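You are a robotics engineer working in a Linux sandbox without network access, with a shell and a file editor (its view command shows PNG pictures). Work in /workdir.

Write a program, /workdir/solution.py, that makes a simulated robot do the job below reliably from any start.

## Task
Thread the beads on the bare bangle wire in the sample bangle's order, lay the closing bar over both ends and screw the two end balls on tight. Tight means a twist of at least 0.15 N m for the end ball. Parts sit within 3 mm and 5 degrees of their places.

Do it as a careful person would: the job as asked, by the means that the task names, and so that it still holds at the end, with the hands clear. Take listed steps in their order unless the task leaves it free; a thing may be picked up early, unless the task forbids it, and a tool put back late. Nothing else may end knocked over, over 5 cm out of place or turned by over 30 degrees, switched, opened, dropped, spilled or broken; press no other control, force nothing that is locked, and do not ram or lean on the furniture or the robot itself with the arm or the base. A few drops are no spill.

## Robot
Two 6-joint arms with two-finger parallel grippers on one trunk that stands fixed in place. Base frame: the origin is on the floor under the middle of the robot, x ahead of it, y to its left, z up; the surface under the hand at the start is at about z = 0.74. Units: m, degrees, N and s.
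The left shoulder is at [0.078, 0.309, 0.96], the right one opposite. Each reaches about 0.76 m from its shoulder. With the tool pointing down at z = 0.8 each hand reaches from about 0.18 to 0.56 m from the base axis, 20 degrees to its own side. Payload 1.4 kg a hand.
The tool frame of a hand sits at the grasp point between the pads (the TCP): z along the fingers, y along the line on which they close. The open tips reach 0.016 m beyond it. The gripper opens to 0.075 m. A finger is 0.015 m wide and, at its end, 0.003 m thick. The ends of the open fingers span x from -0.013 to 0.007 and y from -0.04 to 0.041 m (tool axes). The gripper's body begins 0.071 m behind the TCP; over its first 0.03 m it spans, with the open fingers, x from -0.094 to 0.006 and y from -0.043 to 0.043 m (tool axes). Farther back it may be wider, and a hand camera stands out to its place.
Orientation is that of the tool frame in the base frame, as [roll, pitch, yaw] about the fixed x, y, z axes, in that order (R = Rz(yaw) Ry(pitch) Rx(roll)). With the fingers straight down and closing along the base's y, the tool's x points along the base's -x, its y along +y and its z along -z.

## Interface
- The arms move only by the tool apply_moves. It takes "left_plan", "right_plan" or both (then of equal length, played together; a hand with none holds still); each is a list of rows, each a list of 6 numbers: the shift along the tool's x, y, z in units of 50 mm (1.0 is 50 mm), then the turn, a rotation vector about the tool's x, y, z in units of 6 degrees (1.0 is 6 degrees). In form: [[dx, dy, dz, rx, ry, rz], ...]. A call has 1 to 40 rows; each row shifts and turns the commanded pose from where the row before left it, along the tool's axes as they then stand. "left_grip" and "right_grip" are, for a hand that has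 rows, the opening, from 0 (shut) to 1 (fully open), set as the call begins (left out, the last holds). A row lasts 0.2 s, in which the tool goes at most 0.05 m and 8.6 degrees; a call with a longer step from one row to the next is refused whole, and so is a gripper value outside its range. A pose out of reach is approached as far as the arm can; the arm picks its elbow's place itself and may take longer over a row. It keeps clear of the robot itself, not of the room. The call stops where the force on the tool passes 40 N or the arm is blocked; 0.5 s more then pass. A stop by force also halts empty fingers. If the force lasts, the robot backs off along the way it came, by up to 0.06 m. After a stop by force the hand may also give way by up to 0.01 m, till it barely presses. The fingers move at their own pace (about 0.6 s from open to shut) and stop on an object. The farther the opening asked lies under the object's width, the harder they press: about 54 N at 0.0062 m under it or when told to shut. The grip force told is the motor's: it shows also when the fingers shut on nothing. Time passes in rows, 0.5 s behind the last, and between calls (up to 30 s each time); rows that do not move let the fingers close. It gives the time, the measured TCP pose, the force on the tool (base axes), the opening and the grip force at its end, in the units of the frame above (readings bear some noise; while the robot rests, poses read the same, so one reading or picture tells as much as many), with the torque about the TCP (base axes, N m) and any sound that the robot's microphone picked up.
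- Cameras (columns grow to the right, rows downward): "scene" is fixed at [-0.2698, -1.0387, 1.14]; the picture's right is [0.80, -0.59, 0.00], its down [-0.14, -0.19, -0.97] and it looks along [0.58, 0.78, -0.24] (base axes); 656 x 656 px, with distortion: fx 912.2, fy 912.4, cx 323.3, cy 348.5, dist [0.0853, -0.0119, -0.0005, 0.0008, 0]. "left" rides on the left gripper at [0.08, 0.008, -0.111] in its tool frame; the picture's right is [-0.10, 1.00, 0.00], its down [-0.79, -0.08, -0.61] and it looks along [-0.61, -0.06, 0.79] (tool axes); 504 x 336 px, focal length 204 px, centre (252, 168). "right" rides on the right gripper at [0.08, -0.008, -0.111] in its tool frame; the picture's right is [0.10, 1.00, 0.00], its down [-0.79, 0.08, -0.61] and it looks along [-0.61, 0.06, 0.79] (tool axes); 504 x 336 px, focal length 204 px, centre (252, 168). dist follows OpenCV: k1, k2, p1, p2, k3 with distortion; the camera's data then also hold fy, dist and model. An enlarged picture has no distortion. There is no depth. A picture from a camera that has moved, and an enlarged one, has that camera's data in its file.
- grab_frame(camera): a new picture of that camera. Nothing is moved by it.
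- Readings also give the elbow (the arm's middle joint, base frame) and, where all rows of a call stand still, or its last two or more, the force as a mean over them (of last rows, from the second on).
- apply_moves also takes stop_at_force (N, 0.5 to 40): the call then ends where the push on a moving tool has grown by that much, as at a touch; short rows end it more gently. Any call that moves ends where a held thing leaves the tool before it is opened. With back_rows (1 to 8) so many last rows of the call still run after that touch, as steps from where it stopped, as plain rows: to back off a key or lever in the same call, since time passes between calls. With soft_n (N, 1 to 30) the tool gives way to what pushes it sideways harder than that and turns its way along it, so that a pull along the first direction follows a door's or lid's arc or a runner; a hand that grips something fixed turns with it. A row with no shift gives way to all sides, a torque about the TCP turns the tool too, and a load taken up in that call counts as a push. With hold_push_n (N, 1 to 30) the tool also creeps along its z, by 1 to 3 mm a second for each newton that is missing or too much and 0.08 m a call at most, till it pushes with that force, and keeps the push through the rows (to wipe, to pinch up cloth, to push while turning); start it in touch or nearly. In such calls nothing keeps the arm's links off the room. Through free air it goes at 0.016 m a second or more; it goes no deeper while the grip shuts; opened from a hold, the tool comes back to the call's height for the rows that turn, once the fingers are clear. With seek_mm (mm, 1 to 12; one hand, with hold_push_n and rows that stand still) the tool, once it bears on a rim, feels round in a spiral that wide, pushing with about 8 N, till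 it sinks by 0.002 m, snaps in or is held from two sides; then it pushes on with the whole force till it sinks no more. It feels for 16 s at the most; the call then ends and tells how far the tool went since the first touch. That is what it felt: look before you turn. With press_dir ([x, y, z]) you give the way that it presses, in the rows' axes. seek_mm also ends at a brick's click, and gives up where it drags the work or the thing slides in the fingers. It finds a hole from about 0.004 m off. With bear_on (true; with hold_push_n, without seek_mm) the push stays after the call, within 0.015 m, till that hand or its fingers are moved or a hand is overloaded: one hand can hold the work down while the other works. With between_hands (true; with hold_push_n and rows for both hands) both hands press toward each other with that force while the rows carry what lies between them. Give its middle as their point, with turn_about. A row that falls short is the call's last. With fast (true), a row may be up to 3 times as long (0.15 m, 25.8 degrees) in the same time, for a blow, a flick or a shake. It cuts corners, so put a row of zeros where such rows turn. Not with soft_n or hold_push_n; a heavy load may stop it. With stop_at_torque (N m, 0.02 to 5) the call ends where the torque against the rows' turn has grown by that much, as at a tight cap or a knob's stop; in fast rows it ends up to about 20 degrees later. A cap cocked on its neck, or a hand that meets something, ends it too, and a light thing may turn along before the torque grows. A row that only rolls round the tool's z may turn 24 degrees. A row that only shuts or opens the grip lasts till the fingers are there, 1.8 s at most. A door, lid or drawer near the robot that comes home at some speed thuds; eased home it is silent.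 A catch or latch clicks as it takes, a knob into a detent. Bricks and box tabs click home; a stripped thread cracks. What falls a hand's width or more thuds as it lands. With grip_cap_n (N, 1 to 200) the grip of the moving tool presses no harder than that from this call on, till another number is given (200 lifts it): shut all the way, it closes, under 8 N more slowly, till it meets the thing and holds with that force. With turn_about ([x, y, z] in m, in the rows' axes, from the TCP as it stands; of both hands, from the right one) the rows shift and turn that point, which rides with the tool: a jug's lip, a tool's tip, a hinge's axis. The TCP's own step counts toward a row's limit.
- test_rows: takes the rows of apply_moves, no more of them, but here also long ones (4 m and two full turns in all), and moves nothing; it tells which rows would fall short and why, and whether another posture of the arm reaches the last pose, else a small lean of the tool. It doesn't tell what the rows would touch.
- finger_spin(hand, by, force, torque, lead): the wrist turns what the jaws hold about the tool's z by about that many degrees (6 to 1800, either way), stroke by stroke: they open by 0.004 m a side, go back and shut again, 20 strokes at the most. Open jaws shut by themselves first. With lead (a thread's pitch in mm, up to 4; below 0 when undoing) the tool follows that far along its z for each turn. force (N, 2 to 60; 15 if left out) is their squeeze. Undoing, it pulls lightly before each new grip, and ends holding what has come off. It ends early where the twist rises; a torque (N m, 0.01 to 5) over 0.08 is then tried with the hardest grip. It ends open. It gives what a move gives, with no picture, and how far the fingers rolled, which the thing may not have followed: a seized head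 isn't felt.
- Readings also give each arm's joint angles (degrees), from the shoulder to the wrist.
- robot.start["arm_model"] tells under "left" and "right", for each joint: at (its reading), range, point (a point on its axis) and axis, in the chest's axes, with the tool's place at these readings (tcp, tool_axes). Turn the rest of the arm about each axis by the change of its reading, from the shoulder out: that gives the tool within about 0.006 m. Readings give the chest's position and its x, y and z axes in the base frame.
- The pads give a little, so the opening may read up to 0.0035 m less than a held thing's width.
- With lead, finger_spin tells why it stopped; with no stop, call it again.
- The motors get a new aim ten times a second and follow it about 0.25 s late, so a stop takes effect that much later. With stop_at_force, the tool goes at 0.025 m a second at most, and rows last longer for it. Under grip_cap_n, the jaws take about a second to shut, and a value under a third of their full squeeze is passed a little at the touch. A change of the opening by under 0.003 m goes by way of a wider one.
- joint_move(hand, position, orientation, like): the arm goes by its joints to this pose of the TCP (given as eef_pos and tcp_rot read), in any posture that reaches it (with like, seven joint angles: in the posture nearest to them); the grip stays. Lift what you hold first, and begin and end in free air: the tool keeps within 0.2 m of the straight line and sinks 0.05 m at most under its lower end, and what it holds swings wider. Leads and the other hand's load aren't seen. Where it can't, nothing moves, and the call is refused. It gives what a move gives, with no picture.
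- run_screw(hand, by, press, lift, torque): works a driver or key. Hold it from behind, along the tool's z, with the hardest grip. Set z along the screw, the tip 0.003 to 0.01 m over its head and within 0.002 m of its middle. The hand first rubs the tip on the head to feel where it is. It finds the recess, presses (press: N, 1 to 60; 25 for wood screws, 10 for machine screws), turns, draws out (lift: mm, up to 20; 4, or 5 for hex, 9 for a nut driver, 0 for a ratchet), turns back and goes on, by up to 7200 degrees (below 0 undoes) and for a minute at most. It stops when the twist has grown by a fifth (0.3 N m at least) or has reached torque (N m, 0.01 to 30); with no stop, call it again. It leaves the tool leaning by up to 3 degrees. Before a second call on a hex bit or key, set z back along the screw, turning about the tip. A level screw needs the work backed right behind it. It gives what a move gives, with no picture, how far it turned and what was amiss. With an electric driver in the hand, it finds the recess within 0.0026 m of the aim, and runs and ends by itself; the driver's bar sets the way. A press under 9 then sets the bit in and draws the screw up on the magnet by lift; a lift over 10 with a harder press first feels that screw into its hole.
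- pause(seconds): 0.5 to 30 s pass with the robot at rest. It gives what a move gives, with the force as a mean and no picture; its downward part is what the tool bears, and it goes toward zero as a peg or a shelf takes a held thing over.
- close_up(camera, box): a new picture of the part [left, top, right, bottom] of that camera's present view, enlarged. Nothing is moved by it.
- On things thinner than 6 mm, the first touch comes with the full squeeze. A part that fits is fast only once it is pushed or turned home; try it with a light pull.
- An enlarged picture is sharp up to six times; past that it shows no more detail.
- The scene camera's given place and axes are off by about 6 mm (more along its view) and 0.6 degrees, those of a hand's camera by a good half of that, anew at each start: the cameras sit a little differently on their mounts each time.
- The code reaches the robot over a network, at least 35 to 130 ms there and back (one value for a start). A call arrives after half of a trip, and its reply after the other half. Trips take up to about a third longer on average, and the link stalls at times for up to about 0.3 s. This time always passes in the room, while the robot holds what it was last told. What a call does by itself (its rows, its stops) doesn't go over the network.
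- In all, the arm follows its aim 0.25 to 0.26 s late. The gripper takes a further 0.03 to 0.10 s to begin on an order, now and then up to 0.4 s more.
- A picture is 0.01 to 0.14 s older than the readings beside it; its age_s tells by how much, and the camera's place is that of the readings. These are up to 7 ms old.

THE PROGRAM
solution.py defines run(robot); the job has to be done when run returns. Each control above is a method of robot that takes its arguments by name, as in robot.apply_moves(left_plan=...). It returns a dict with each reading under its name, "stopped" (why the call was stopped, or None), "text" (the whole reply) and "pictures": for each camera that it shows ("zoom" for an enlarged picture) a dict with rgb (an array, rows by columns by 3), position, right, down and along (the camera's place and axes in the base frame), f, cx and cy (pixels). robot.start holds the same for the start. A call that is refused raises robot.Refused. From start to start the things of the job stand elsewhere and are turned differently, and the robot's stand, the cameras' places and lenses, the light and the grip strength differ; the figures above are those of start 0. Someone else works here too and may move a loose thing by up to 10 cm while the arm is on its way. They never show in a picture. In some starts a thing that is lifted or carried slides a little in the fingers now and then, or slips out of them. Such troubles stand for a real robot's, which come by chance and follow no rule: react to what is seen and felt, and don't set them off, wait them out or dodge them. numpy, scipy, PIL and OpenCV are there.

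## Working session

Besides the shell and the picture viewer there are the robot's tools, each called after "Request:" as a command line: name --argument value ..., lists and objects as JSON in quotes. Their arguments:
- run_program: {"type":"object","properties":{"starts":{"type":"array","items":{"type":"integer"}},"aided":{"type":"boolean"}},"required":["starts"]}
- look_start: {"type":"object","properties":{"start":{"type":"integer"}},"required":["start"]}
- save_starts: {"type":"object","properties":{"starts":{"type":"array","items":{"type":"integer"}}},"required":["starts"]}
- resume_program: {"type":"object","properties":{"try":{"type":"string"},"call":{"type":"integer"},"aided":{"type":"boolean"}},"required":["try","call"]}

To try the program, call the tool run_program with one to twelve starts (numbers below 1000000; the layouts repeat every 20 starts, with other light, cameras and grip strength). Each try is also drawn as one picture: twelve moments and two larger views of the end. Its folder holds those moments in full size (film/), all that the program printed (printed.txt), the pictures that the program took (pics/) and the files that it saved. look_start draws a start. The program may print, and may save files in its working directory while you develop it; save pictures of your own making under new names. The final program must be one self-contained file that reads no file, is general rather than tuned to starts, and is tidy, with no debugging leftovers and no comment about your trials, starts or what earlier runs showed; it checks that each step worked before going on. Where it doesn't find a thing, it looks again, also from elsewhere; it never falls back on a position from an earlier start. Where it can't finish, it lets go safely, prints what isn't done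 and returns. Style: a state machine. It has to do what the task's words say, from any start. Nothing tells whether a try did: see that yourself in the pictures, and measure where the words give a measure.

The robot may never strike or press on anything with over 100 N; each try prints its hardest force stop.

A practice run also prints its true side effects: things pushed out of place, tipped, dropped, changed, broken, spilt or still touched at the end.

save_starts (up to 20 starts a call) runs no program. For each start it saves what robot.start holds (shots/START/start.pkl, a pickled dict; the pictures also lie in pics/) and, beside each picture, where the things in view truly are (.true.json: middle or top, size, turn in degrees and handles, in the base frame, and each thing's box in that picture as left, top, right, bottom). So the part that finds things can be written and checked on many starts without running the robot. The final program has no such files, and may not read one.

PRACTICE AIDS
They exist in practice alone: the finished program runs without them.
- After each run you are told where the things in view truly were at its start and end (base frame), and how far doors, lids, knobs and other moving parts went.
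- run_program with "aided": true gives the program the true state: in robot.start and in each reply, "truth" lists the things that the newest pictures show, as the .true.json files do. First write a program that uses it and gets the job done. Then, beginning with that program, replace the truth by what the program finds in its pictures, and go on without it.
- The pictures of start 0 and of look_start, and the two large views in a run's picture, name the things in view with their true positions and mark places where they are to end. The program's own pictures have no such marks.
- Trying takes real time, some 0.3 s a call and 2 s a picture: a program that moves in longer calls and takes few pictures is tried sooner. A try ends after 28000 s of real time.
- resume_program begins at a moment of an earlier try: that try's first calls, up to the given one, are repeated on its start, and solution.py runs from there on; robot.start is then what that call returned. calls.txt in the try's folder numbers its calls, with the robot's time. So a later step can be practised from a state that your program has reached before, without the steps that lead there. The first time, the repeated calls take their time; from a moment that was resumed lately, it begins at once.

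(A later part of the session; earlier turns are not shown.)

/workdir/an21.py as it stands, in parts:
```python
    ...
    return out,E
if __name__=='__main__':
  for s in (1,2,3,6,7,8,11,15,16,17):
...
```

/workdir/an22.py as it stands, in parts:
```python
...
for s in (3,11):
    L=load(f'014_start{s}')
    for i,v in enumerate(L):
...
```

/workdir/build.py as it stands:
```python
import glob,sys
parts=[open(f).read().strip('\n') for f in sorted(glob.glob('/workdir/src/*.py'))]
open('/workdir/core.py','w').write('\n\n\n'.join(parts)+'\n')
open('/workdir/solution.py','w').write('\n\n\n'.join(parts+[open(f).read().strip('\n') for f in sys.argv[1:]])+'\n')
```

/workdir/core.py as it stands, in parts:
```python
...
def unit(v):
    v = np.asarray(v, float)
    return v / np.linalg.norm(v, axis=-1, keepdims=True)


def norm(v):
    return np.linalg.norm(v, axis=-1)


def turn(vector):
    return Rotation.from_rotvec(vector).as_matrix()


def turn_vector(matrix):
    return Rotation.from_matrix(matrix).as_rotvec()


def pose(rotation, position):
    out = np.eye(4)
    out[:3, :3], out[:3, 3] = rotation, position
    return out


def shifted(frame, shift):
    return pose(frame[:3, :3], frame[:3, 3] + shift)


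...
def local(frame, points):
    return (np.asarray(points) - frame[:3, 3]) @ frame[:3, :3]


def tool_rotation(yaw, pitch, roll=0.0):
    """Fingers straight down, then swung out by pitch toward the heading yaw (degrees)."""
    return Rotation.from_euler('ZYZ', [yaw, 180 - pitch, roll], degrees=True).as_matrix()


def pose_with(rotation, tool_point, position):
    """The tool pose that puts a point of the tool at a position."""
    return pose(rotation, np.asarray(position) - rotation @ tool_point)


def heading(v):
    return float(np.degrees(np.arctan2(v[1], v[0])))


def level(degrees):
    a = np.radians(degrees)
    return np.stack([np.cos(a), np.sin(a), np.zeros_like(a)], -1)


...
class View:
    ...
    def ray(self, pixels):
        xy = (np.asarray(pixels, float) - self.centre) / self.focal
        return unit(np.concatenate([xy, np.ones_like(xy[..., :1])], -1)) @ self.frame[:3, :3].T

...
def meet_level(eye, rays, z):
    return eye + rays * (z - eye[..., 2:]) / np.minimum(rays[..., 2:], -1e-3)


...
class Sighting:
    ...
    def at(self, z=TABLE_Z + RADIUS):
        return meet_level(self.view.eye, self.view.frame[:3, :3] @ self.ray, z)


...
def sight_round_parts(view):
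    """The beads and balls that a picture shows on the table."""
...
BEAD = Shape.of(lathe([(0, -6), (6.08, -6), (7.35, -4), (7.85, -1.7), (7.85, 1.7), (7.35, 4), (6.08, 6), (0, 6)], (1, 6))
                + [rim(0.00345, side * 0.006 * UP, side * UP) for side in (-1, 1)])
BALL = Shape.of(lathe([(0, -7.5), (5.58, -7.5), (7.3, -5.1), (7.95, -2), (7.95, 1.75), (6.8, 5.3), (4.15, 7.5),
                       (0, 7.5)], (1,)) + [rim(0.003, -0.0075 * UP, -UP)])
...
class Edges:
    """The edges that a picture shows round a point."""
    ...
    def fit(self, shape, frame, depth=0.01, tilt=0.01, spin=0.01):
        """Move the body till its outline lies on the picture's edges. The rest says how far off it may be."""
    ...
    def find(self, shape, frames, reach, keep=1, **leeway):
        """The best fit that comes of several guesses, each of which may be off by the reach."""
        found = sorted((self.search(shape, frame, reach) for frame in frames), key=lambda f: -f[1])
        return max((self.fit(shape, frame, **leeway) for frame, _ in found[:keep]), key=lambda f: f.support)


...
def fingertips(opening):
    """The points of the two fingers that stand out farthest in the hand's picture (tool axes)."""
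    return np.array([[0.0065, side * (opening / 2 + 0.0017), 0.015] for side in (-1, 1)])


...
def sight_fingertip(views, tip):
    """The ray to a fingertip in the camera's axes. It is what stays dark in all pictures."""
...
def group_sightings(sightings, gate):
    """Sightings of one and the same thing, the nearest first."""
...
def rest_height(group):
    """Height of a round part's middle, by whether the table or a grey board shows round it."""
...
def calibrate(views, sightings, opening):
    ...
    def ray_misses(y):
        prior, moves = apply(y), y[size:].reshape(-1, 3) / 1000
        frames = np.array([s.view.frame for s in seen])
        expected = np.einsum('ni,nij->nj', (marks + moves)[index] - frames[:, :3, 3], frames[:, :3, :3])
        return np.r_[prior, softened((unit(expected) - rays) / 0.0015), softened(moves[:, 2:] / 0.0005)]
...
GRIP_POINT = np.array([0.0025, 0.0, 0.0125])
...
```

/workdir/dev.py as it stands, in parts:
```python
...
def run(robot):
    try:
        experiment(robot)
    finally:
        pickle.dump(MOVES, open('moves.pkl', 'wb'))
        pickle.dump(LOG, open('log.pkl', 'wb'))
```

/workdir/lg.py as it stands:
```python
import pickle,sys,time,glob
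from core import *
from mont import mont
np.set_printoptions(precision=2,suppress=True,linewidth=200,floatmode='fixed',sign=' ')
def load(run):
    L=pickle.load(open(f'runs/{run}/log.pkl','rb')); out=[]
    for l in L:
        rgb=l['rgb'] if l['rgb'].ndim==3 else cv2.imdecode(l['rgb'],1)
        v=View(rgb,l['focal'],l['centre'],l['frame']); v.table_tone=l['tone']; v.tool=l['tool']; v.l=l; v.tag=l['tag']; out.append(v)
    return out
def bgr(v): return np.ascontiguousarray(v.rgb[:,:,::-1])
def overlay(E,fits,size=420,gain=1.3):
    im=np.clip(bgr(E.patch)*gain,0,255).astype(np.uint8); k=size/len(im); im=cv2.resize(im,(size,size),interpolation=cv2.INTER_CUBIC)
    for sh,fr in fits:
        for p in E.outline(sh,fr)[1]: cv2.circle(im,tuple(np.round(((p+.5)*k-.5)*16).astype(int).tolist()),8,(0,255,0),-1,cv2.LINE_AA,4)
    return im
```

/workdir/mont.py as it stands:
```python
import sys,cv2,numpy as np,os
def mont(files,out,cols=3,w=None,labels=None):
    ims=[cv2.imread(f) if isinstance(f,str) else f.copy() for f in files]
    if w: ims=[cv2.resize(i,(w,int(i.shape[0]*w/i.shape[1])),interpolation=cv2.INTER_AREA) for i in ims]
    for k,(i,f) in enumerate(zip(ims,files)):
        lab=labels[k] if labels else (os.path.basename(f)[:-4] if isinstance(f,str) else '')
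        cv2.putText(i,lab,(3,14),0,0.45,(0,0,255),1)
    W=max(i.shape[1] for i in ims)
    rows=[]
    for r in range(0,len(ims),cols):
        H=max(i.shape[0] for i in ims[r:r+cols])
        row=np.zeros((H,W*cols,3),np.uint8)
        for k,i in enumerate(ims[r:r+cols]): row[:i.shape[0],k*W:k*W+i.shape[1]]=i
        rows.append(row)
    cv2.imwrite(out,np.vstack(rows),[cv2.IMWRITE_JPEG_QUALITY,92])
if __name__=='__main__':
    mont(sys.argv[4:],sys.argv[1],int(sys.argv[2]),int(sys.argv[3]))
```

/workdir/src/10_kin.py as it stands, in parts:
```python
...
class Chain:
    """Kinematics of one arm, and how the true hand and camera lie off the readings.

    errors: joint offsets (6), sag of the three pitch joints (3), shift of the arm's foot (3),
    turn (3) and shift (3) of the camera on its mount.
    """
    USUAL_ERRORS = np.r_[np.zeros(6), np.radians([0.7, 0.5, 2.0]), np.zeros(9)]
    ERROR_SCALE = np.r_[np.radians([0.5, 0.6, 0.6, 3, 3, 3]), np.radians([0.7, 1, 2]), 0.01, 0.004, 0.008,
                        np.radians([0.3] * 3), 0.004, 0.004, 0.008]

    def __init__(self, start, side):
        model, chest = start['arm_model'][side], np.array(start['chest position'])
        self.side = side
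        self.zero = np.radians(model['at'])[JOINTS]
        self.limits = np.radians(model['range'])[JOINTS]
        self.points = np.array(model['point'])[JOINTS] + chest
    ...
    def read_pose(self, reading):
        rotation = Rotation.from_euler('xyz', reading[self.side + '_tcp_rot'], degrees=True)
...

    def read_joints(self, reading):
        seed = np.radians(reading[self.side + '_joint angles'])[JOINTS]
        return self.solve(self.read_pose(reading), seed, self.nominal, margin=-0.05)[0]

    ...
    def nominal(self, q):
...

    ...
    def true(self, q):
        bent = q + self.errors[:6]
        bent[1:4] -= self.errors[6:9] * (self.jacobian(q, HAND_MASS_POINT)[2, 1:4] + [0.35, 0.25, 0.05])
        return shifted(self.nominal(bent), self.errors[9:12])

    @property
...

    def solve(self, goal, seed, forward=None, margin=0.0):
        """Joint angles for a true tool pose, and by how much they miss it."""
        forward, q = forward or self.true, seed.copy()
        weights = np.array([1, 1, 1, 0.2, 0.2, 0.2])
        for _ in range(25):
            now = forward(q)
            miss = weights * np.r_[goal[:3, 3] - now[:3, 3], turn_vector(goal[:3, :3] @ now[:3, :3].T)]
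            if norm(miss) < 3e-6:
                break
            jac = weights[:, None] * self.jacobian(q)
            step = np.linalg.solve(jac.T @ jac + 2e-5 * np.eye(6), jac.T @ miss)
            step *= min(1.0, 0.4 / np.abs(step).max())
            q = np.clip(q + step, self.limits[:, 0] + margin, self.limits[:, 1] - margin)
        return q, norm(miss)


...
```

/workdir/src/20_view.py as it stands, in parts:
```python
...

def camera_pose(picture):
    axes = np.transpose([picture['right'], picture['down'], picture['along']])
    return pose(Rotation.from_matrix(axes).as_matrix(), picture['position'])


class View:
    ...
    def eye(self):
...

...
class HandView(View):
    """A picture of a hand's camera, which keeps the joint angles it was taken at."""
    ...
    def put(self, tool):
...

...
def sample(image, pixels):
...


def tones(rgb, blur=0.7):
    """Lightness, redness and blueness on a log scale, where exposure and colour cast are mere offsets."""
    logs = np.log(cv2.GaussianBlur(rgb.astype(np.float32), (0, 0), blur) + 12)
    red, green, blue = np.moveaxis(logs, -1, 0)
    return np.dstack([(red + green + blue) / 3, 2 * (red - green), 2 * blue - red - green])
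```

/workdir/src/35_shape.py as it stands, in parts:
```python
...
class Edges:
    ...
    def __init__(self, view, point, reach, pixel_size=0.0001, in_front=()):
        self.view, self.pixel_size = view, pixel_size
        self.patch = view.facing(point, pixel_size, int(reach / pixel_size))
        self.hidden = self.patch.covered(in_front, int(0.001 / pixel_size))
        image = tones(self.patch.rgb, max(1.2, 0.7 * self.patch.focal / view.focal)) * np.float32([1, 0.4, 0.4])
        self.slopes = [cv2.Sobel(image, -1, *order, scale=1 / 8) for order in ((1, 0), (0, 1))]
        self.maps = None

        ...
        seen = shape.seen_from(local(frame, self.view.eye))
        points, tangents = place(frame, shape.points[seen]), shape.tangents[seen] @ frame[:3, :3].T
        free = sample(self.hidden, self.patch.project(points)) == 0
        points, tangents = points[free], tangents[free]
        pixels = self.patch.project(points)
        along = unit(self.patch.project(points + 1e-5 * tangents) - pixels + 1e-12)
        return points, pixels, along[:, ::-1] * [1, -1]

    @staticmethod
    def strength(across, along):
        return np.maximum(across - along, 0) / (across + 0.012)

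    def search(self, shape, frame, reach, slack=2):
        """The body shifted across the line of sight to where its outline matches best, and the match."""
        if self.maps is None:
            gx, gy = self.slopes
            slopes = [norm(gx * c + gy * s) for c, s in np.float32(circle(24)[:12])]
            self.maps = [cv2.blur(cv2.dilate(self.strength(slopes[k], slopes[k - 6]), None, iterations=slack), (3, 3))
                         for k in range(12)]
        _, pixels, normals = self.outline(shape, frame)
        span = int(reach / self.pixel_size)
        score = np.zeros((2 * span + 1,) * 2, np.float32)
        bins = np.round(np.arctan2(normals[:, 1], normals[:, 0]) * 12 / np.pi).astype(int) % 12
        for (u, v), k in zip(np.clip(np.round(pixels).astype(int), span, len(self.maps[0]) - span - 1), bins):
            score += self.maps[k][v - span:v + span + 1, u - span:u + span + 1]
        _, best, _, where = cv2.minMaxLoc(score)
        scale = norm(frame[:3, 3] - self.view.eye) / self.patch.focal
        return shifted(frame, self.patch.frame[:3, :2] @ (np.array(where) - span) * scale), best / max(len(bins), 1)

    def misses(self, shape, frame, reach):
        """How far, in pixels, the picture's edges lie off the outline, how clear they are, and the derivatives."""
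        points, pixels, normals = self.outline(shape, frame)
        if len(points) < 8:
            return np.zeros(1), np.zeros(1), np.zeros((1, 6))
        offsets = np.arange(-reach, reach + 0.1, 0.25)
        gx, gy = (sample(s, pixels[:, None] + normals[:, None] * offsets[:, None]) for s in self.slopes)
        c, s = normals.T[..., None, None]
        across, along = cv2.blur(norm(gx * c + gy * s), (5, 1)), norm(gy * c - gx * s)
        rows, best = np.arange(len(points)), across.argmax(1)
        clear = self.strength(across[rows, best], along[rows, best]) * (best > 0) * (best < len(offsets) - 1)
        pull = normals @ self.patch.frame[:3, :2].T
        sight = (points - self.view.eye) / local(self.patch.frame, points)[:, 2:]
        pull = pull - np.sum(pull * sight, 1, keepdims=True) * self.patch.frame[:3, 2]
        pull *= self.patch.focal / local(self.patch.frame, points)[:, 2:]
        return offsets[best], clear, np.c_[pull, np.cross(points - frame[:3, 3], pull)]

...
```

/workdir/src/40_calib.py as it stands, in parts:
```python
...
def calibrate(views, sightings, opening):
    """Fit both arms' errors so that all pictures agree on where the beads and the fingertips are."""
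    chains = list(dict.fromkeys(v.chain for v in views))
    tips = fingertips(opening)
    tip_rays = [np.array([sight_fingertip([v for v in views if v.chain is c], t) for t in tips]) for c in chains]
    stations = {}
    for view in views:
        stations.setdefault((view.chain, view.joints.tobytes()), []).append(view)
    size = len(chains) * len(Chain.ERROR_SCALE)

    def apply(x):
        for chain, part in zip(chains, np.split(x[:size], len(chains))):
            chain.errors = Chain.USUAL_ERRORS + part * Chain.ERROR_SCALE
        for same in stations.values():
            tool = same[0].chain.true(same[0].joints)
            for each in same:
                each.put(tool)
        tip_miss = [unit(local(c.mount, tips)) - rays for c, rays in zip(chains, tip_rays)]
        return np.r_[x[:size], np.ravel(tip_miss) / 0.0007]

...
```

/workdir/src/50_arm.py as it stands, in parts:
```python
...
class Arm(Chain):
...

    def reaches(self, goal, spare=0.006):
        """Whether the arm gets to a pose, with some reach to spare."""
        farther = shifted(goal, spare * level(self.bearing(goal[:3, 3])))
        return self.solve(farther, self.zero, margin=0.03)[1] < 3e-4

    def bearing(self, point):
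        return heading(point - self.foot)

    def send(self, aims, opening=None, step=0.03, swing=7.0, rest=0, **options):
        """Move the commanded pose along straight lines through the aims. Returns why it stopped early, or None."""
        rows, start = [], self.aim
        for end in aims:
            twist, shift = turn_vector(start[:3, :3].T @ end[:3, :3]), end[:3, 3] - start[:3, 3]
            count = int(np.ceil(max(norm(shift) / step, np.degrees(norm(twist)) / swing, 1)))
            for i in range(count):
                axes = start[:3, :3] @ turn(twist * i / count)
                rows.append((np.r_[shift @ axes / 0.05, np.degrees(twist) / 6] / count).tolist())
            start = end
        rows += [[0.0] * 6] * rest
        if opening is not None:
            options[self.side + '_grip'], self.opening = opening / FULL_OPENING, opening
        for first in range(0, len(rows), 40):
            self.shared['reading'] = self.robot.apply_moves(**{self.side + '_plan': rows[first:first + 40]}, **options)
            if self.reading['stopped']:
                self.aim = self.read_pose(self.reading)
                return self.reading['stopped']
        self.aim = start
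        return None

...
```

```bash
cd /workdir
python3 - <<'E'
p='src/10_kin.py'; s=open(p).read()
s=s.replace("self.nominal, margin=-0.05)[0]","self.nominal, self.limits + [-0.05, 0.05])[0]").replace("return self.solve(self.read_pose(reading)","return self.invert(self.read_pose(reading)")
a=s.index("    def solve("); b=s.index("        weights = ")
s=s[:a]+'''    def bearing(self, point):
        return heading(point - self.foot)

    def solve(self, goal, seed, spare=0.004):
        """Joint angles for a true tool pose. The elbow keeps some reach to spare, as a straight arm is unsteady."""
        upper, lower = np.diff(self.points[1:4], axis=0)
        spare += max(self.errors[9:12] @ level(self.bearing(goal[:3, 3])), 0)
        limits = self.limits + [0.03, -0.03]
        limits[2, 0] = (self.zero[2] - np.arccos(unit(upper) @ unit(lower))
                        + 2 * np.arccos(1 - spare / (norm(upper) + norm(lower))))
        return self.invert(goal, seed, self.true, limits)

    def reaches(self, goal, spare=0.01):
        return self.solve(goal, self.zero, spare)[1] < 3e-4

    def invert(self, goal, q, forward, limits):
        """Joint angles for a tool pose, and by how much they miss it."""
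'''+s[b:]
s=s.replace('''            step = np.linalg.solve(jac.T @ jac + 2e-5 * np.eye(6), jac.T @ miss)
            step *= min(1.0, 0.4 / np.abs(step).max())
            q = np.clip(q + step, self.limits[:, 0] + margin, self.limits[:, 1] - margin)
''','''            for _ in range(2):
                step = np.linalg.solve(jac.T @ jac + 2e-5 * np.eye(6), jac.T @ miss)
                jac[:, np.clip(q + step, *limits.T) == q] = 0
            if np.abs(step).max() < 1e-5:
                break
            q = np.clip(q + step * min(1.0, 0.4 / np.abs(step).max()), *limits.T)
''').replace('''            if norm(miss) < 3e-6:
                break
''','')
s=s.replace("0.01, 0.004, 0.008,","0.015, 0.008, 0.01,")
open(p,'w').write(s)
p='src/50_arm.py'; s=open(p).read()
a=s.index("    def reaches("); b=s.index("    def send(")
s=s[:a]+s[b:]; open(p,'w').write(s)
p='src/40_calib.py'; s=open(p).read()
s=s.replace("        return np.r_[x[:size], np.ravel(tip_miss) / 0.0007]","""        off_reading = [(v.tool - v.chain.nominal(v.joints))[:3, 3] / [0.003, 0.006, 0.006] for v in central]
        return np.r_[x[:size], np.ravel(tip_miss) / 0.0007, np.ravel(off_reading)]""")
s=s.replace("    size = len(chains)","    central = [min((v for v in views if v.chain is c), key=lambda v: norm(v.eye[:2] - [0.35, 0])) for c in chains]\n    size = len(chains)")
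open(p,'w').write(s)
p='src/35_shape.py'; s=open(p).read()
s=s.replace('''        image = tones(self.patch.rgb, max(1.2, 0.7 * self.patch.focal / view.focal)) * np.float32([1, 0.4, 0.4])
''','''        blur = max(1.2, 0.7 * self.patch.focal / view.focal)
        image = cv2.transform(cv2.GaussianBlur(self.patch.rgb.astype(np.float32), (0, 0), blur), OPPONENT_COLOURS)
        self.faint = 0.012 * (cv2.blur(image[..., 0], (15, 15)) + 12)
''')
s=s.replace('''    @staticmethod
    def strength(across, along):
        return np.maximum(across - along, 0) / (across + 0.012)
''','''    @staticmethod
    def strength(across, along, faint):
        return np.maximum(across - along, 0) / (across + faint)
''')
s=s.replace('''            self.maps = [cv2.blur(cv2.dilate(self.strength(slopes[k], slopes[k - 6]), None, iterations=slack), (3, 3))
                         for k in range(12)]''','''            strengths = [self.strength(slopes[k], slopes[k - 6], self.faint) for k in range(12)]
            self.maps = [cv2.blur(cv2.dilate(s, None, iterations=2), (3, 3)) for s in strengths]''').replace("reach, slack=2):","reach):")
s=s.replace('''        clear = self.strength(across[rows, best], along[rows, best]) * (best > 0) * (best < len(offsets) - 1)
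''','''        clear = self.strength(across[rows, best], along[rows, best], sample(self.faint, pixels))
        clear *= (best > 0) & (best < len(offsets) - 1)
''')
open(p,'w').write(s)
p='src/20_view.py'; s=open(p).read()
s=s.replace("def camera_pose","OPPONENT_COLOURS = np.float32([[1 / 3, 1 / 3, 1 / 3], [0.8, -0.8, 0], [-0.4, -0.4, 0.8]])\n\n\ndef camera_pose")
s=s.replace('''    red, green, blue = np.moveaxis(logs, -1, 0)
    return np.dstack([(red + green + blue) / 3, 2 * (red - green), 2 * blue - red - green])''','''    return cv2.transform(logs, OPPONENT_COLOURS * np.float32([[1], [2.5], [2.5]]))''')
open(p,'w').write(s)
E
python3 build.py; cat >> lg.py <<'E'
import json
def truth(s): return json.load(open(f'shots/{s%20}/pics/000_scene.true.json'))['things']
def handviews(run):
    s=int(run.split('start')[1]); st=pickle.load(open(f'shots/{s}/start.pkl','rb')); ch={k:Chain(st,k) for k in('left','right')}; out=[]
    for v in load(run):
        h=HandView(dict(rgb=v.rgb,f=v.focal,cx=v.centre[0]+.5,cy=v.centre[1]+.5),ch[v.l['side']],v.l['joints']); h.l=v.l; h.tag=v.tag; h.chain.table_tone=v.l['tone']; out.append(h)
    return out
E
cat > an23.py <<'E'
from lg import *
from multiprocessing import Pool
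def f(s):
    V=handviews(f'014_start{s}'); S=[g for v in V[:28] for g in sight_round_parts(v)]; calibrate(V[:28],S,.075)
    for v in V: v.put(v.chain.true(v.joints))
    pickle.dump((V,S),open(f'tmp/c14_{s}.pkl','wb')); e=[]
    for v in V[28:]:
        t=v.l.get('truth')
        if t and 'bar' not in t['name']:
            c=[g.at(t['centre'][2])-t['centre'] for g in sight_round_parts(v)]
            if c and min(norm(c))<.03: e.append(min(c,key=norm)[:2]*1e3)
    return s,np.mean(e,0),np.std(e,0),V[0].chain.errors[9:12]*1e3,V[20].chain.errors[9:12]*1e3
for r in Pool(2).map(f,(1,2,3,6,7,8,11,15,16,17)): print(*r)
E
time OMP_NUM_THREADS=1 python3 an23.py
```

```text
1 [-0.92  1.56] [ 1.01  3.58] [-3.33  1.63  7.84] [ 1.59 -2.49  4.09]
2 [-3.00  1.29] [ 0.57  2.49] [-3.30  4.75  4.03] [ 15.62   0.86   3.56]
3 [-0.55  6.24] [ 0.69  2.50] [-16.59   6.90   7.58] [13.98 -1.79  3.66]
6 [-1.96 -1.26] [ 0.63  2.55] [-2.20  5.80 11.30] [ 0.27 -1.05  5.19]
7 [-1.31  2.83] [ 1.16  2.13] [-16.54  11.18   7.66] [ 16.28   4.90   2.54]
8 [-2.97 -4.51] [ 1.00  2.36] [ 8.49  1.03  2.99] [-14.67  -6.88  10.17]
11 [-0.28  1.18] [ 1.16  2.58] [ 0.99  1.81  5.73] [-1.88 -6.43  4.74]
15 [-3.33 -3.38] [ 0.89  3.07] [ 3.32  4.96  4.58] [ 5.23  0.16  7.17]
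16 [-2.08  2.31] [ 1.64  2.74] [-2.01  0.43  5.21] [-2.00 -8.02  7.30]
17 [-1.25 -1.52] [ 1.43  2.88] [-2.61  8.58 10.48] [-2.57 -2.94  7.87]
real	1m6.162s
user	1m48.832s
sys	0m2.298s
```

```bash
cd /workdir && cat > an24.py <<'E'
from lg import *
from multiprocessing import Pool
def f(a):
    s,side=a
    V,S=pickle.load(open(f'tmp/c14_{s}.pkl','rb')); T=truth(s); D=[]
    S=S+[g for v in V[28:(40 if s==7 else 99)] if v.chain.side==side for g in sight_round_parts(v)]
    for g in S:
        if g.view.chain.side!=side or g.roundness<.6 or g.free<.9: continue
        c=[np.array(t['centre']) for t in T if g.kind in t['name'] and norm(g.at()-t['centre'])<.015]
        if c: D.append((g,c[0]))
    ch=D[0][0].view.chain; e0=ch.errors.copy(); views=list({g.view for g,_ in D}); idx=[views.index(g.view) for g,_ in D]; X=np.array([x for _,x in D]); uv=np.array([g.ray[:2]/g.ray[2] for g,_ in D])
    def res(x,mask):
        ch.errors=Chain.USUAL_ERRORS+x[:18]*Chain.ERROR_SCALE; ch.errors[12:]=e0[12:]+x[12:18]*Chain.ERROR_SCALE[12:]*.2; y=x[18:]*mask
        F=np.array([ch.true(v.joints)@pose(turn(y[5:8]*.03),y[2:5]*.01)@ch.mount for v in views])[idx]
        P=np.einsum('ni,nij->nj',X-F[:,:3,3],F[:,:3,:3]); r=unit(np.c_[uv*(1+y[:2]*.02)*(1+y[8]*.03*np.sum(uv**2,1,keepdims=True)),np.ones(len(uv))])
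        return np.r_[x,(np.cross(P,r)/.0005).ravel()]
    out=f'{s} {side[0]} {len(D)}'
    for mask in ([0]*9,[1,1]+[0]*6+[1],[0,0]+[1]*6+[0],[1]*9):
        r=least_squares(res,np.zeros(27),args=(np.array(mask),),max_nfev=10); out+=f' {np.sqrt(np.mean(r.fun[27:]**2)*1.5)*.5:.2f}'
    y=r.x[18:]
    return out+f' f% {y[:2]*2} k {y[8]*3:.1f} tool {y[2:5]*10} {np.degrees(y[5:8]*.03)} base {r.x[9:12]*Chain.ERROR_SCALE[9:12]*1e3}'
for r in Pool(2).map(f,[(s,k) for s in (2,3,7,8,16) for k in('left','right')]): print(r)
E
time OMP_NUM_THREADS=1 python3 an24.py
```

```text
2 l 58 1.22 1.15 1.18 1.08 f% [ 1.46 -1.16] k -0.1 tool [ 4.82 -0.41  2.41] [ 0.43 -1.64  1.15] base [ 5.02 -2.29 -9.46]
2 r 58 0.85 0.84 0.83 0.79 f% [-0.87 -2.34] k -0.1 tool [ 8.22 -0.52 -2.60] [-0.06 -1.04  0.26] base [ 25.61   0.60 -10.24]
3 l 46 0.79 0.76 0.78 0.76 f% [-0.34 -1.60] k 0.2 tool [ 1.77 -1.07 -1.72] [ 0.03 -0.41  0.25] base [-9.00 -1.18 -6.98]
3 r 56 0.71 0.69 0.71 0.67 f% [-0.85 -1.67] k 0.3 tool [ 3.97  0.52  0.23] [ 0.04 -0.62 -0.75] base [18.83 -3.84 -5.43]
7 l 55 0.54 0.53 0.53 0.51 f% [ 0.31 -0.16] k 0.4 tool [-1.26  0.31  0.77] [-0.16 -0.57 -0.48] base [-11.21   2.58  -5.15]
7 r 51 0.73 0.71 0.72 0.71 f% [-0.34 -1.13] k 0.2 tool [ 1.50 -1.68 -3.17] [ 0.22 -0.45 -0.73] base [ 23.02   2.89 -10.62]
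8 l 65 1.25 1.24 1.22 1.21 f% [-0.22 -0.62] k 0.1 tool [-0.54 -0.39 -4.10] [-0.72  0.05  0.26] base [ 16.57   1.85 -12.40]
8 r 55 0.99 0.97 0.93 0.90 f% [-0.15 -1.40] k 0.3 tool [ 3.44 -1.26 -0.08] [ 0.92 -0.40 -0.31] base [-6.59 -1.15 -3.57]
16 l 52 0.91 0.85 0.87 0.78 f% [-0.37 -2.50] k 0.2 tool [ 6.21 -0.23 -0.85] [-0.60 -0.99 -0.07] base [ 6.93 -0.66 -9.11]
16 r 49 0.93 0.92 0.89 0.87 f% [ 0.07 -1.09] k 0.1 tool [ 1.96  2.26 -0.67] [ 0.50 -0.81 -0.53] base [ 3.76 -5.50 -4.53]
real	0m22.842s
user	0m39.262s
sys	0m0.445s
```

```bash
cd /workdir && cat > an24.py <<'E'
from lg import *
from multiprocessing import Pool
def truefit(V,S,s,side):
    T=truth(s); D=[]
    for g in S:
        if g.view.chain.side!=side or g.roundness<.6 or g.free<.9: continue
        c=[np.array(t['centre']) for t in T if g.kind in t['name'] and norm(g.at()-t['centre'])<.02]
        if c: D.append((g,c[0]))
    ch=D[0][0].view.chain; views=list({g.view for g,_ in D}); idx=[views.index(g.view) for g,_ in D]; X=np.array([x for _,x in D]); r=np.array([g.ray for g,_ in D])
    tips=fingertips(.075); tr=np.array([sight_fingertip([v for v in V[:28] if v.chain is ch],t) for t in tips])
    def res(x):
        ch.errors=Chain.USUAL_ERRORS+x[:18]*Chain.ERROR_SCALE
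        F=np.array([ch.true(v.joints)@ch.mount for v in views])[idx]
        P=np.einsum('ni,nij->nj',X-F[:,:3,3],F[:,:3,:3])
        return np.r_[x,(unit(local(ch.mount,tips))-tr).ravel()/.0007,(np.cross(P,r)/.0005).ravel()]
    e0=ch.errors.copy(); o=least_squares(res,np.zeros(18),loss='soft_l1',f_scale=2); res(o.x); e1=ch.errors.copy(); ch.errors=e0
    return ch,e1,np.median(norm(o.fun[24:].reshape(-1,3)))*.5
def f(a):
    s,side=a
    V,S=pickle.load(open(f'tmp/c14_{s}.pkl','rb')); ch,e1,m=truefit(V,S,s,side); e0=ch.errors; out=[]
    for X in ([.35,0,.746],[.65,ch.foot[1],.746],[.5,0,.87]):
        ch.errors=e0; g=pose_with(tool_rotation(ch.bearing(X),40),GRIP_POINT,X); q=ch.solve(g,ch.zero)[0]; ch.errors=e1; t=ch.true(q); out.append((t-g)[:3,3]*1e3)
    k=np.r_[np.full(9,57.3),[1e3]*3,[57.3]*3,[1e3]*3]
    return f'{s} {side[0]} {m:.2f} {np.round(out).astype(int).tolist()} {np.degrees(turn_vector(t[:3,:3]@g[:3,:3].T))}\n   {(e1*k).round(1).tolist()}'
if __name__=='__main__':
  for r in Pool(2).map(f,[(s,k) for s in (1,2,3,7,8,16) for k in('left','right')]): print(r)
E
time OMP_NUM_THREADS=1 python3 an24.py; grep -h "pick" runs/01[0-3]*/trace.txt | cut -c1-50 | sed -n '4~4p' | head -8
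```

```text
1 l 0.88 [[6, -5, -4], [7, -7, -4], [4, -5, -3]] [ 0.05  0.14 -0.46]
   [0.8, -0.7, 0.7, -0.7, 1.2, -2.0, 2.5, -0.2, 2.2, 4.4, -1.7, 0.2, -0.2, 0.3, 0.3, -0.3, -1.4, -7.8]
1 r 0.80 [[9, 4, -8], [7, 0, -5], [6, 1, -5]] [-0.05 -0.02 -0.34]
   [0.2, -0.3, -1.2, 2.4, 0.0, -1.6, 2.2, -0.2, 4.8, 6.8, 0.5, -10.1, -0.5, 0.4, 0.2, -1.5, 3.6, -0.9]
2 l 1.35 [[10, -8, -7], [9, -7, -6], [8, -7, -5]] [ 0.33  0.35  0.29]
   [0.2, -0.4, -0.0, 0.4, 0.0, -4.7, 1.7, -0.3, 3.9, 5.3, -1.9, -5.6, -0.4, -0.5, -0.1, -0.1, -4.8, -4.3]
2 r 0.71 [[10, 2, -7], [10, 2, -6], [7, 0, -5]] [-0.05  0.01 -0.10]
   [0.3, -0.6, -0.2, 5.7, 0.9, 1.0, 2.2, 0.1, 4.0, 24.7, 0.9, -9.0, -0.3, 0.3, -0.4, 1.5, -0.6, -3.3]
3 l 0.94 [[7, -11, -7], [7, -11, -5], [5, -10, -5]] [ 0.05  0.20 -0.22]
   [0.4, -0.5, -0.4, -2.6, 1.2, -0.9, 1.8, -1.0, 2.7, -9.5, -1.6, -4.0, 0.0, 0.3, -0.0, 3.2, -4.2, 6.7]
3 r 0.72 [[8, 1, -7], [7, -3, -5], [5, -2, -4]] [ 0.03  0.10 -0.02]
   [-0.2, -0.2, -0.7, 4.5, -2.2, -3.1, 1.8, 0.6, 4.0, 18.4, -3.4, -9.3, 0.0, -0.1, -0.3, -1.6, -0.1, -4.1]
7 l 0.53 [[6, -7, -4], [5, -6, -4], [5, -6, -4]] [ 0.03  0.11  0.22]
   [-0.2, -0.4, 0.4, -3.9, -1.1, 1.9, 2.8, -0.3, 1.1, -11.2, 3.5, 0.0, -0.2, -0.3, 0.2, -1.1, 0.0, -1.4]
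7 r 0.84 [[7, 1, -5], [8, 1, -4], [5, 0, -3]] [ 0.04 -0.02  0.35]
   [0.3, -0.2, -0.4, 5.4, 0.7, -3.1, 2.5, -0.2, 6.2, 23.3, 2.6, -7.4, 0.2, 0.2, -0.2, -0.2, 4.1, -6.5]
8 l 1.63 [[8, 0, -5], [8, 0, -3], [6, 1, -3]] [-0.10  0.01 -0.14]
   [-0.5, -0.2, 0.1, 2.5, -1.7, -0.9, 1.7, -0.7, 5.8, 16.0, 1.6, -7.0, 0.1, 0.1, 0.2, -0.1, -2.4, -3.2]
8 r 1.10 [[9, 8, -7], [9, 8, -5], [7, 7, -5]] [ 0.06  0.13  0.25]
   [-0.2, -0.1, -0.1, -2.2, -1.2, -1.4, 1.8, 0.1, 1.8, -6.0, -1.0, -1.6, -0.1, -0.1, -0.1, 0.6, -3.3, -7.5]
16 l 1.01 [[9, -6, -6], [12, -6, -2], [7, -5, -2]] [-0.26 -0.15 -0.85]
   [0.4, -0.7, -0.7, 1.5, 0.9, 0.1, 1.9, -2.0, 5.6, 7.2, -1.1, -9.0, -0.0, 0.3, 0.0, -1.3, 2.5, 3.5]
16 r 1.11 [[5, 0, -4], [4, 0, -3], [5, -1, -3]] [ 0.17  0.06  0.36]
   [-0.5, -0.6, 1.2, -1.4, -4.0, -2.3, 1.9, -0.2, 1.8, 3.9, -5.5, -0.3, -0.4, -1.1, -0.2, 1.5, 0.9, -1.5]
[27] pick [385.60 -85.64 752.45] [  2.78   0.38  1
[27] pick [ 372.45 -153.43  751.06] [ 0.75  0.19  
[27] pick [387.08 -85.05 750.66] [ 1.72 -0.18 10.2
[27] pick [ 375.41 -152.14  750.20] [  1.67   0.16
real	0m7.436s
user	0m12.766s
sys	0m0.338s
```

```bash
cd /workdir && cat > an25.py <<'E'
from an24 import *
def g(s):
    V,S=pickle.load(open(f'tmp/c14_{s}.pkl','rb')); F=[truefit(V,S,s,k) for k in('left','right')]; chains=[f[0] for f in F]; views=V[:28]
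    tips=fingertips(.075); tip_rays=[np.array([sight_fingertip([v for v in views if v.chain is c],t) for t in tips]) for c in chains]
    groups=[g for g in group_sightings([s for s in S if s.roundness>.55 and s.free>.9],.009) if len(g)>1]; hs=[rest_height(g) for g in groups]
    seen=[s for g in groups for s in g]; index=np.repeat(np.arange(len(groups)),[len(g) for g in groups]); rays=np.array([s.ray for s in seen])
    def apply(x):
        for c,p in zip(chains,np.split(x[:36],2)): c.errors=Chain.USUAL_ERRORS+p*Chain.ERROR_SCALE
        for a,b in zip(views[::2],views[1::2]): t=a.chain.true(a.joints); a.put(t); b.put(t)
        return np.r_[x[:36],np.ravel([unit(local(c.mount,tips))-r for c,r in zip(chains,tip_rays)])/.0007]
    def soft(m):
        l=norm(m)[:,None]+1e-9; return (m/l*np.sqrt(4*np.log1p(l**2/4))).ravel()
    out=f'{s} n={len(seen)}'
    for x in [np.concatenate([(e-Chain.USUAL_ERRORS)/Chain.ERROR_SCALE for e in es]) for es in ([c.errors for c in chains],[f[1] for f in F])]:
        apply(x); marks=np.array([g[0].at(h) for g,h in zip(groups,hs)])
        def res(y):
            p=apply(y); mv=y[36:].reshape(-1,3)/1e3; fr=np.array([s.view.frame for s in seen])
            e=np.einsum('ni,nij->nj',(marks+mv)[index]-fr[:,:3,3],fr[:,:3,:3]); return np.r_[p,soft((unit(e)-rays)/.0015),soft(mv[:,2:]/.0005)]
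        o0=least_squares(lambda m:res(np.r_[x,m]),np.zeros(marks.size),max_nfev=8)
        o=least_squares(res,np.r_[x,o0.x],max_nfev=25); res(o.x)
        out+=f'\n  start {o0.cost:.0f} (prior {np.sum(o0.fun[:36]**2)/2:.0f}) end {o.cost:.0f} (prior {np.sum(o.fun[:36]**2)/2:.0f}) eye {views[0].eye*1e3}'; apply(x); out+=f' from {views[0].eye*1e3}'
    T=truth(s); dz=[(round(h*1e3,1),t['centre'][2],t['name'][:3]) for g,h in zip(groups,hs) for t in T if norm(g[0].at()-t['centre'])<.01 and abs(h-t['centre'][2])>.0007]
    return out+str(dz)
if __name__=='__main__':
  for r in Pool(2).map(g,(1,2,3,7)): print(r)
E
time OMP_NUM_THREADS=1 python3 an25.py
```

```text
1 n=125
  start 74 (prior 7) end 74 (prior 7) eye [  224.50   315.74  1125.10] from [  223.41   315.30  1124.98]
  start 98 (prior 18) end 74 (prior 7) eye [  224.50   315.74  1125.10] from [  227.36   310.38  1121.65][(np.float64(746.0), 0.747, 'end')]
2 n=121
  start 132 (prior 8) end 131 (prior 8) eye [  219.95   317.89  1116.25] from [  225.33   320.89  1115.97]
  start 153 (prior 16) end 131 (prior 8) eye [  219.95   317.89  1116.25] from [  230.49   314.22  1112.44][]
3 n=116
  start 78 (prior 8) end 77 (prior 8) eye [  227.28   318.24  1107.23] from [  225.71   320.55  1106.92]
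  start 101 (prior 12) end 77 (prior 8) eye [  227.29   318.24  1107.23] from [  228.45   311.02  1102.01][(np.float64(746.0), 0.748, 'whi')]
7 n=110
  start 49 (prior 10) end 47 (prior 9) eye [  223.17   307.07  1113.56] from [  222.81   315.31  1113.74]
  start 63 (prior 19) end 47 (prior 9) eye [  223.18   307.07  1113.56] from [  224.35   308.08  1109.58][]
real	0m37.875s
user	1m8.904s
sys	0m0.336s
```

```bash
cd /workdir && cat > an26.py <<'E'
from lg import *
from multiprocessing import Pool
def f(a):
    s,side=a
    V,S=pickle.load(open(f'tmp/c14_{s}.pkl','rb')); T=truth(s); D=[]
    for g in S:
        if g.view.chain.side!=side or g.roundness<.6 or g.free<.9: continue
        c=[i for i,t in enumerate(T) if g.kind in t['name'] and norm(g.at()-t['centre'])<.02 and t['tilt'] in(0,180)]
        if c: D.append((g,c[0]))
    ch=D[0][0].view.chain; views=list({g.view for g,_ in D}); idx=[views.index(g.view) for g,_ in D]; X=np.array([T[i]['centre'] for _,i in D]); r=np.array([g.ray for g,_ in D])
    r2=[]
    for g,i in D:
        p=g.at(T[i]['centre'][2]); ft=Edges(g.view,p,.014,.0003).fit(BALL if g.kind=='ball' else BEAD,pose(np.eye(3),p)); r2.append(unit(local(g.view.frame,ft.position)))
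    r2=np.array(r2); dz=np.array([[((b-a)@g.view.frame[:3,:3].T)[2]/np.hypot(*(g.view.frame[:2,:3]@a))*g.distance*1e3,np.degrees(np.arcsin(-g.view.frame[2,:3]@a))] for a,b,(g,_) in zip(r,r2,D)])
    tips=fingertips(.075); tr=np.array([sight_fingertip([v for v in V[:28] if v.chain is ch],t) for t in tips])
    def res(x,mask,r):
        ch.errors=Chain.USUAL_ERRORS+x[:18]*Chain.ERROR_SCALE; y=x[18:]*mask; F=[]
        for v in views:
            t=ch.true(v.joints); n=ch.nominal(v.joints)[:3,3]; t[:3,3]+=y[0]*.02*(n-[.4,ch.foot[1]/2,1])+y[1]*(t[:3,3]-n-ch.errors[9:12]); F.append(t@ch.mount)
        F=np.array(F)[idx]; P=np.einsum('ni,nij->nj',X-F[:,:3,3],F[:,:3,:3]); k=[1+y[2]*.02,1+y[2]*.02,1]
        return np.r_[x,(unit(local(ch.mount,tips))-unit(tr*k)).ravel()/.0007,(np.cross(P,unit(r*k))/.0005).ravel()]
    out=f'{s} {side[0]} bias {np.polyval(np.polyfit(dz[:,1],dz[:,0],1),[30,70])}'
    for mask,rr in (([0,0,0],r),([0,0,0],r2),([1,0,0],r2),([0,1,0],r2),([0,0,1],r2)):
        o=least_squares(res,np.zeros(21),loss='soft_l1',f_scale=2,args=(np.array(mask),rr),max_nfev=15); out+=f' | {o.cost:.0f} {o.x[18:]@mask:.2f}'
        if rr is r2 and not any(mask): res(o.x,np.array(mask),rr); out+=f' {np.degrees(ch.errors[6:9])} {ch.errors[[9,11,17]]*1e3}'
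    return out
for r in Pool(2).map(f,[(s,k) for s in (1,2,3,7,8) for k in('left','right')]): print(r)
E
time OMP_NUM_THREADS=1 python3 an26.py
```

```text
1 l bias [-0.08 -0.11] | 172 0.00 | 179 0.00 [ 2.01  0.07  1.91] [ 4.21 -1.76 -7.92] | 165 -0.68 | 177 0.15 | 173 -0.32
1 r bias [-0.08 -0.26] | 69 0.00 | 66 0.00 [ 2.18  0.03  4.72] [ 6.77 -9.22 -0.87] | 52 -0.67 | 68 0.32 | 66 0.00
2 l bias [ 0.04 -0.50] | 225 0.00 | 201 0.00 [ 1.46 -0.29  4.23] [ 4.92 -4.42 -4.34] | 174 -1.09 | 197 0.78 | 194 0.71
2 r bias [ 0.36 -0.24] | 86 0.00 | 79 0.00 [ 2.20  0.20  4.50] [24.90 -8.30 -3.33] | 64 -0.81 | 79 0.01 | 79 -0.08
3 l bias [-0.10 -0.37] | 88 0.00 | 70 0.00 [ 1.97 -1.07  2.99] [-9.35 -3.03  6.75] | 54 -0.82 | 80 0.06 | 71 -0.14
3 r bias [ 0.45 -0.49] | 63 0.00 | 52 0.00 [ 1.78  0.52  4.34] [ 18.41 -10.56  -4.12] | 42 -0.63 | 52 0.03 | 51 -0.24
7 l bias [-0.22 -0.08] | 42 0.00 | 44 0.00 [ 2.66 -0.20  1.08] [-11.45   0.32  -1.47] | 39 -0.46 | 44 -0.11 | 44 0.03
7 r bias [-0.52  0.22] | 78 0.00 | 85 0.00 [ 2.72 -0.16  5.64] [23.21 -8.95 -6.66] | 69 -0.78 | 85 -0.02 | 85 0.08
8 l bias [-0.31 -0.21] | 253 0.00 | 227 0.00 [ 1.65  0.43  4.38] [16.06 -5.27 -3.28] | 208 -0.80 | 227 -0.01 | 221 -0.46
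8 r bias [ 0.09 -0.39] | 101 0.00 | 89 0.00 [ 1.59  0.16  1.81] [-6.03 -3.82 -7.50] | 82 -0.41 | 89 -0.10 | 88 0.18
real	0m38.454s
user	1m4.534s
sys	0m0.498s
```

```bash
cd /workdir && sed -i 's/t\[:3,3\]+=y\[0\]\*.02\*(n-\[.4,ch.foot\[1\]\/2,1\])+y\[1\]\*(t\[:3,3\]-n-ch.errors\[9:12\])/t[:3,3]+=np.r_[y[:2],0]*.02*(n-[.4,ch.foot[1]\/2,1])/; s/for mask,rr in .*/for mask,rr in (([1,1,0],r),):/; s/{o.x\[18:\]@mask:.2f}/{o.x[18:20]*2} {np.degrees(ch.errors[6:9])} {ch.errors[[9,11,17]]*1e3}/' an26.py && sed -i 's/(1,2,3,7,8)/(1,2,3,6,7,8,11,15)/' an26.py && OMP_NUM_THREADS=1 python3 an26.py | cut -d'|' -f2
```

```text
 161 [-0.83 -1.24] [ 0.97  0.57  0.86] [ 0.84  5.08 -7.74]
 57 [-1.28 -1.17] [ 0.63  0.46  2.56] [ 3.27 -2.53 -0.78]
 197 [-0.79 -2.38] [ 0.14  0.91  3.22] [-1.04  1.78 -4.10]
 70 [-1.88 -1.18] [ 0.26  0.41  1.41] [21.42 -4.78 -3.21]
 71 [-1.67 -1.67] [-0.31 -0.07 -0.08] [-14.47   4.42   6.74]
 51 [-1.41 -1.21] [ 0.30  0.89  2.00] [14.84 -3.26 -4.02]
 166 [-0.90 -2.13] [ 0.03  0.66  1.57] [ 0.22  2.39 -5.01]
 44 [-1.96 -1.03] [-0.72 -0.02  1.52] [ 5.74 -1.96 -8.65]
 38 [-0.63 -0.78] [ 1.72  0.12  0.20] [-13.58   3.40  -1.38]
 66 [-0.79 -1.62] [ 0.71  0.95  4.35] [18.87 -0.64 -6.36]
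 224 [-0.22 -2.25] [ 0.42  1.18  4.92] [10.67 -1.97 -3.04]
 90 [-0.85 -1.82] [-0.02  0.92  0.81] [-11.47   3.57  -7.37]
 166 [-1.01 -0.83] [ 0.64  0.06  0.13] [ 6.80  0.43  0.75]
 71 [-1.54 -0.17] [ 0.51 -0.16  1.15] [ 0.19  0.90  1.42]
 125 [-0.54 -3.32] [ 0.26  0.61  3.55] [ 5.63  4.13 -5.95]
 113 [-0.98 -0.61] [ 1.04  0.66  2.10] [11.78 -2.48 -2.12]
```

```bash
cd /workdir && python3 - <<'E'
p='src/10_kin.py'; s=open(p).read()
s=s.replace('''        return shifted(self.nominal(bent), self.errors[9:12])
''','''        tool = self.nominal(bent)
        return shifted(tool, self.offset(tool[:3, 3]))

    def offset(self, point):
        """The shift of the whole arm, and that the hand travels a little less far than it is read to."""
        return self.errors[9:12] - [0.013, 0.013, 0] * (point - [0.4, self.foot[1] / 2, 0])
''').replace("max(self.errors[9:12] @ level","max(self.offset(goal[:3, 3]) @ level").replace("np.radians([0.7, 0.5, 2.0]), np.zeros(9)","np.radians([0.5, 0.5, 2.0]), np.zeros(9)")
open(p,'w').write(s)
p='src/40_calib.py'; s=open(p).read()
s=s.replace("(v.tool - v.chain.nominal(v.joints))[:3, 3] / [0.003, 0.006, 0.006]","(v.tool - v.chain.nominal(v.joints))[:3, 3] / [0.003, 0.007, 0.006]")
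open(p,'w').write(s)
E
python3 build.py; OMP_NUM_THREADS=1 python3 an23.py; cat > an27.py <<'E'
from lg import *
out={}
for s in (1,2,3,6,7,8,11,15,16,17):
    V,S=pickle.load(open(f'tmp/c14_{s}.pkl','rb'))
    for i,v in enumerate(V):
        t=v.l.get('truth')
        if not t or 'bar' in t['name'] or t['tilt'] or (s,i)==(7,40): continue
        X=np.array(t['centre']); sh=BALL if 'ball' in t['name'] else BEAD; X[2]+=.0005*(sh is BALL)
        E=Edges(v,X,0.025,0.00015); f=E.find(sh,[pose(np.eye(3),X)],0.012,depth=.1)
        out.setdefault(t['name'],[]).append((100*(norm(f.position-v.eye)/norm(meet_level(v.eye,f.position-v.eye,X[2])-v.eye)-1),f.support))
for k,v in out.items(): print(k,np.mean(v,0),np.std(v,0))
E
python3 an27.py
```

```text
1 [-2.77  2.59] [ 2.28  1.13] [-3.62  0.08  4.87] [ 1.04 -0.88  1.26]
2 [-3.75  1.83] [ 1.34  1.85] [-3.70  3.11  1.75] [ 15.02   1.94   0.01]
3 [-1.74  5.80] [ 1.20  1.21] [-16.49   4.92   3.94] [13.49 -0.41  0.14]
6 [-3.24 -0.28] [ 1.07  0.78] [-2.41  3.87  7.81] [-0.03  0.29  1.91]
7 [-3.27  3.49] [ 2.30  0.79] [-16.42   8.67   4.44] [15.84  5.60 -1.40]
8 [-4.00 -3.27] [ 2.04  1.15] [ 8.13 -0.05 -0.27] [-14.93  -5.16   7.46]
11 [-2.19  1.39] [ 1.26  1.52] [ 0.64  0.39  2.33] [-2.08 -4.47  1.34]
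15 [-4.59 -1.02] [ 2.23  1.31] [ 3.06  3.22  1.21] [ 4.86  1.36  3.45]
16 [-3.15  2.42] [ 2.68  1.53] [-2.40 -0.72  2.12] [-2.05 -6.01  3.46]
17 [-2.86 -1.27] [ 1.81  0.96] [-2.70  6.62  6.85] [-2.88 -1.64  4.72]
yellow bead [ 0.26  0.73] [ 1.37  0.06]
white bead [-1.52  0.78] [ 0.92  0.05]
teal bead [ 1.41  0.80] [ 0.59  0.05]
end ball [ 0.89  0.85] [ 1.22  0.06]
```

```bash
cd /workdir && python3 - <<'E'
p='src/35_shape.py'; s=open(p).read()
s=s.replace('''        image = cv2.transform(cv2.GaussianBlur(self.patch.rgb.astype(np.float32), (0, 0), blur), OPPONENT_COLOURS)
        self.faint = 0.012 * (cv2.blur(image[..., 0], (15, 15)) + 12)
''','''        light = (self.patch.rgb / np.float32(255)) ** 2.2
        image = cv2.transform(cv2.GaussianBlur(light, (0, 0), blur), OPPONENT_COLOURS)
        self.faint = 0.027 * (cv2.blur(image[..., 0], (15, 15)) + 0.01)
''')
open(p,'w').write(s)
p='src/10_kin.py'; s=open(p).read()
s=s.replace("[0.013, 0.013, 0]","[0.007, 0.014, 0]"); open(p,'w').write(s)
E
python3 build.py; OMP_NUM_THREADS=1 python3 an23.py | cut -c1-34; python3 an27.py
```

```text
1 [-1.96  2.46] [ 1.72  1.37] [-4.
2 [-3.19  1.68] [ 0.66  2.05] [-4.
3 [-1.26  5.77] [ 0.77  1.41] [-17
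6 [-2.57 -0.37] [ 0.71  1.02] [-2.
7 [-2.39  3.29] [ 1.77  0.64] [-16
8 [-3.66 -3.52] [ 1.53  1.29] [ 7.
11 [-1.27  1.49] [ 1.12  1.58] [ 0
15 [-4.04 -1.40] [ 1.58  1.54] [ 2
16 [-2.59  2.56] [ 2.22  1.62] [-3
17 [-2.02 -1.43] [ 1.56  1.04] [-3
yellow bead [-1.83  0.83] [ 0.81  0.04]
white bead [-1.71  0.80] [ 0.98  0.06]
teal bead [-0.17  0.85] [ 0.95  0.03]
end ball [ 1.22  0.78] [ 1.57  0.14]
```

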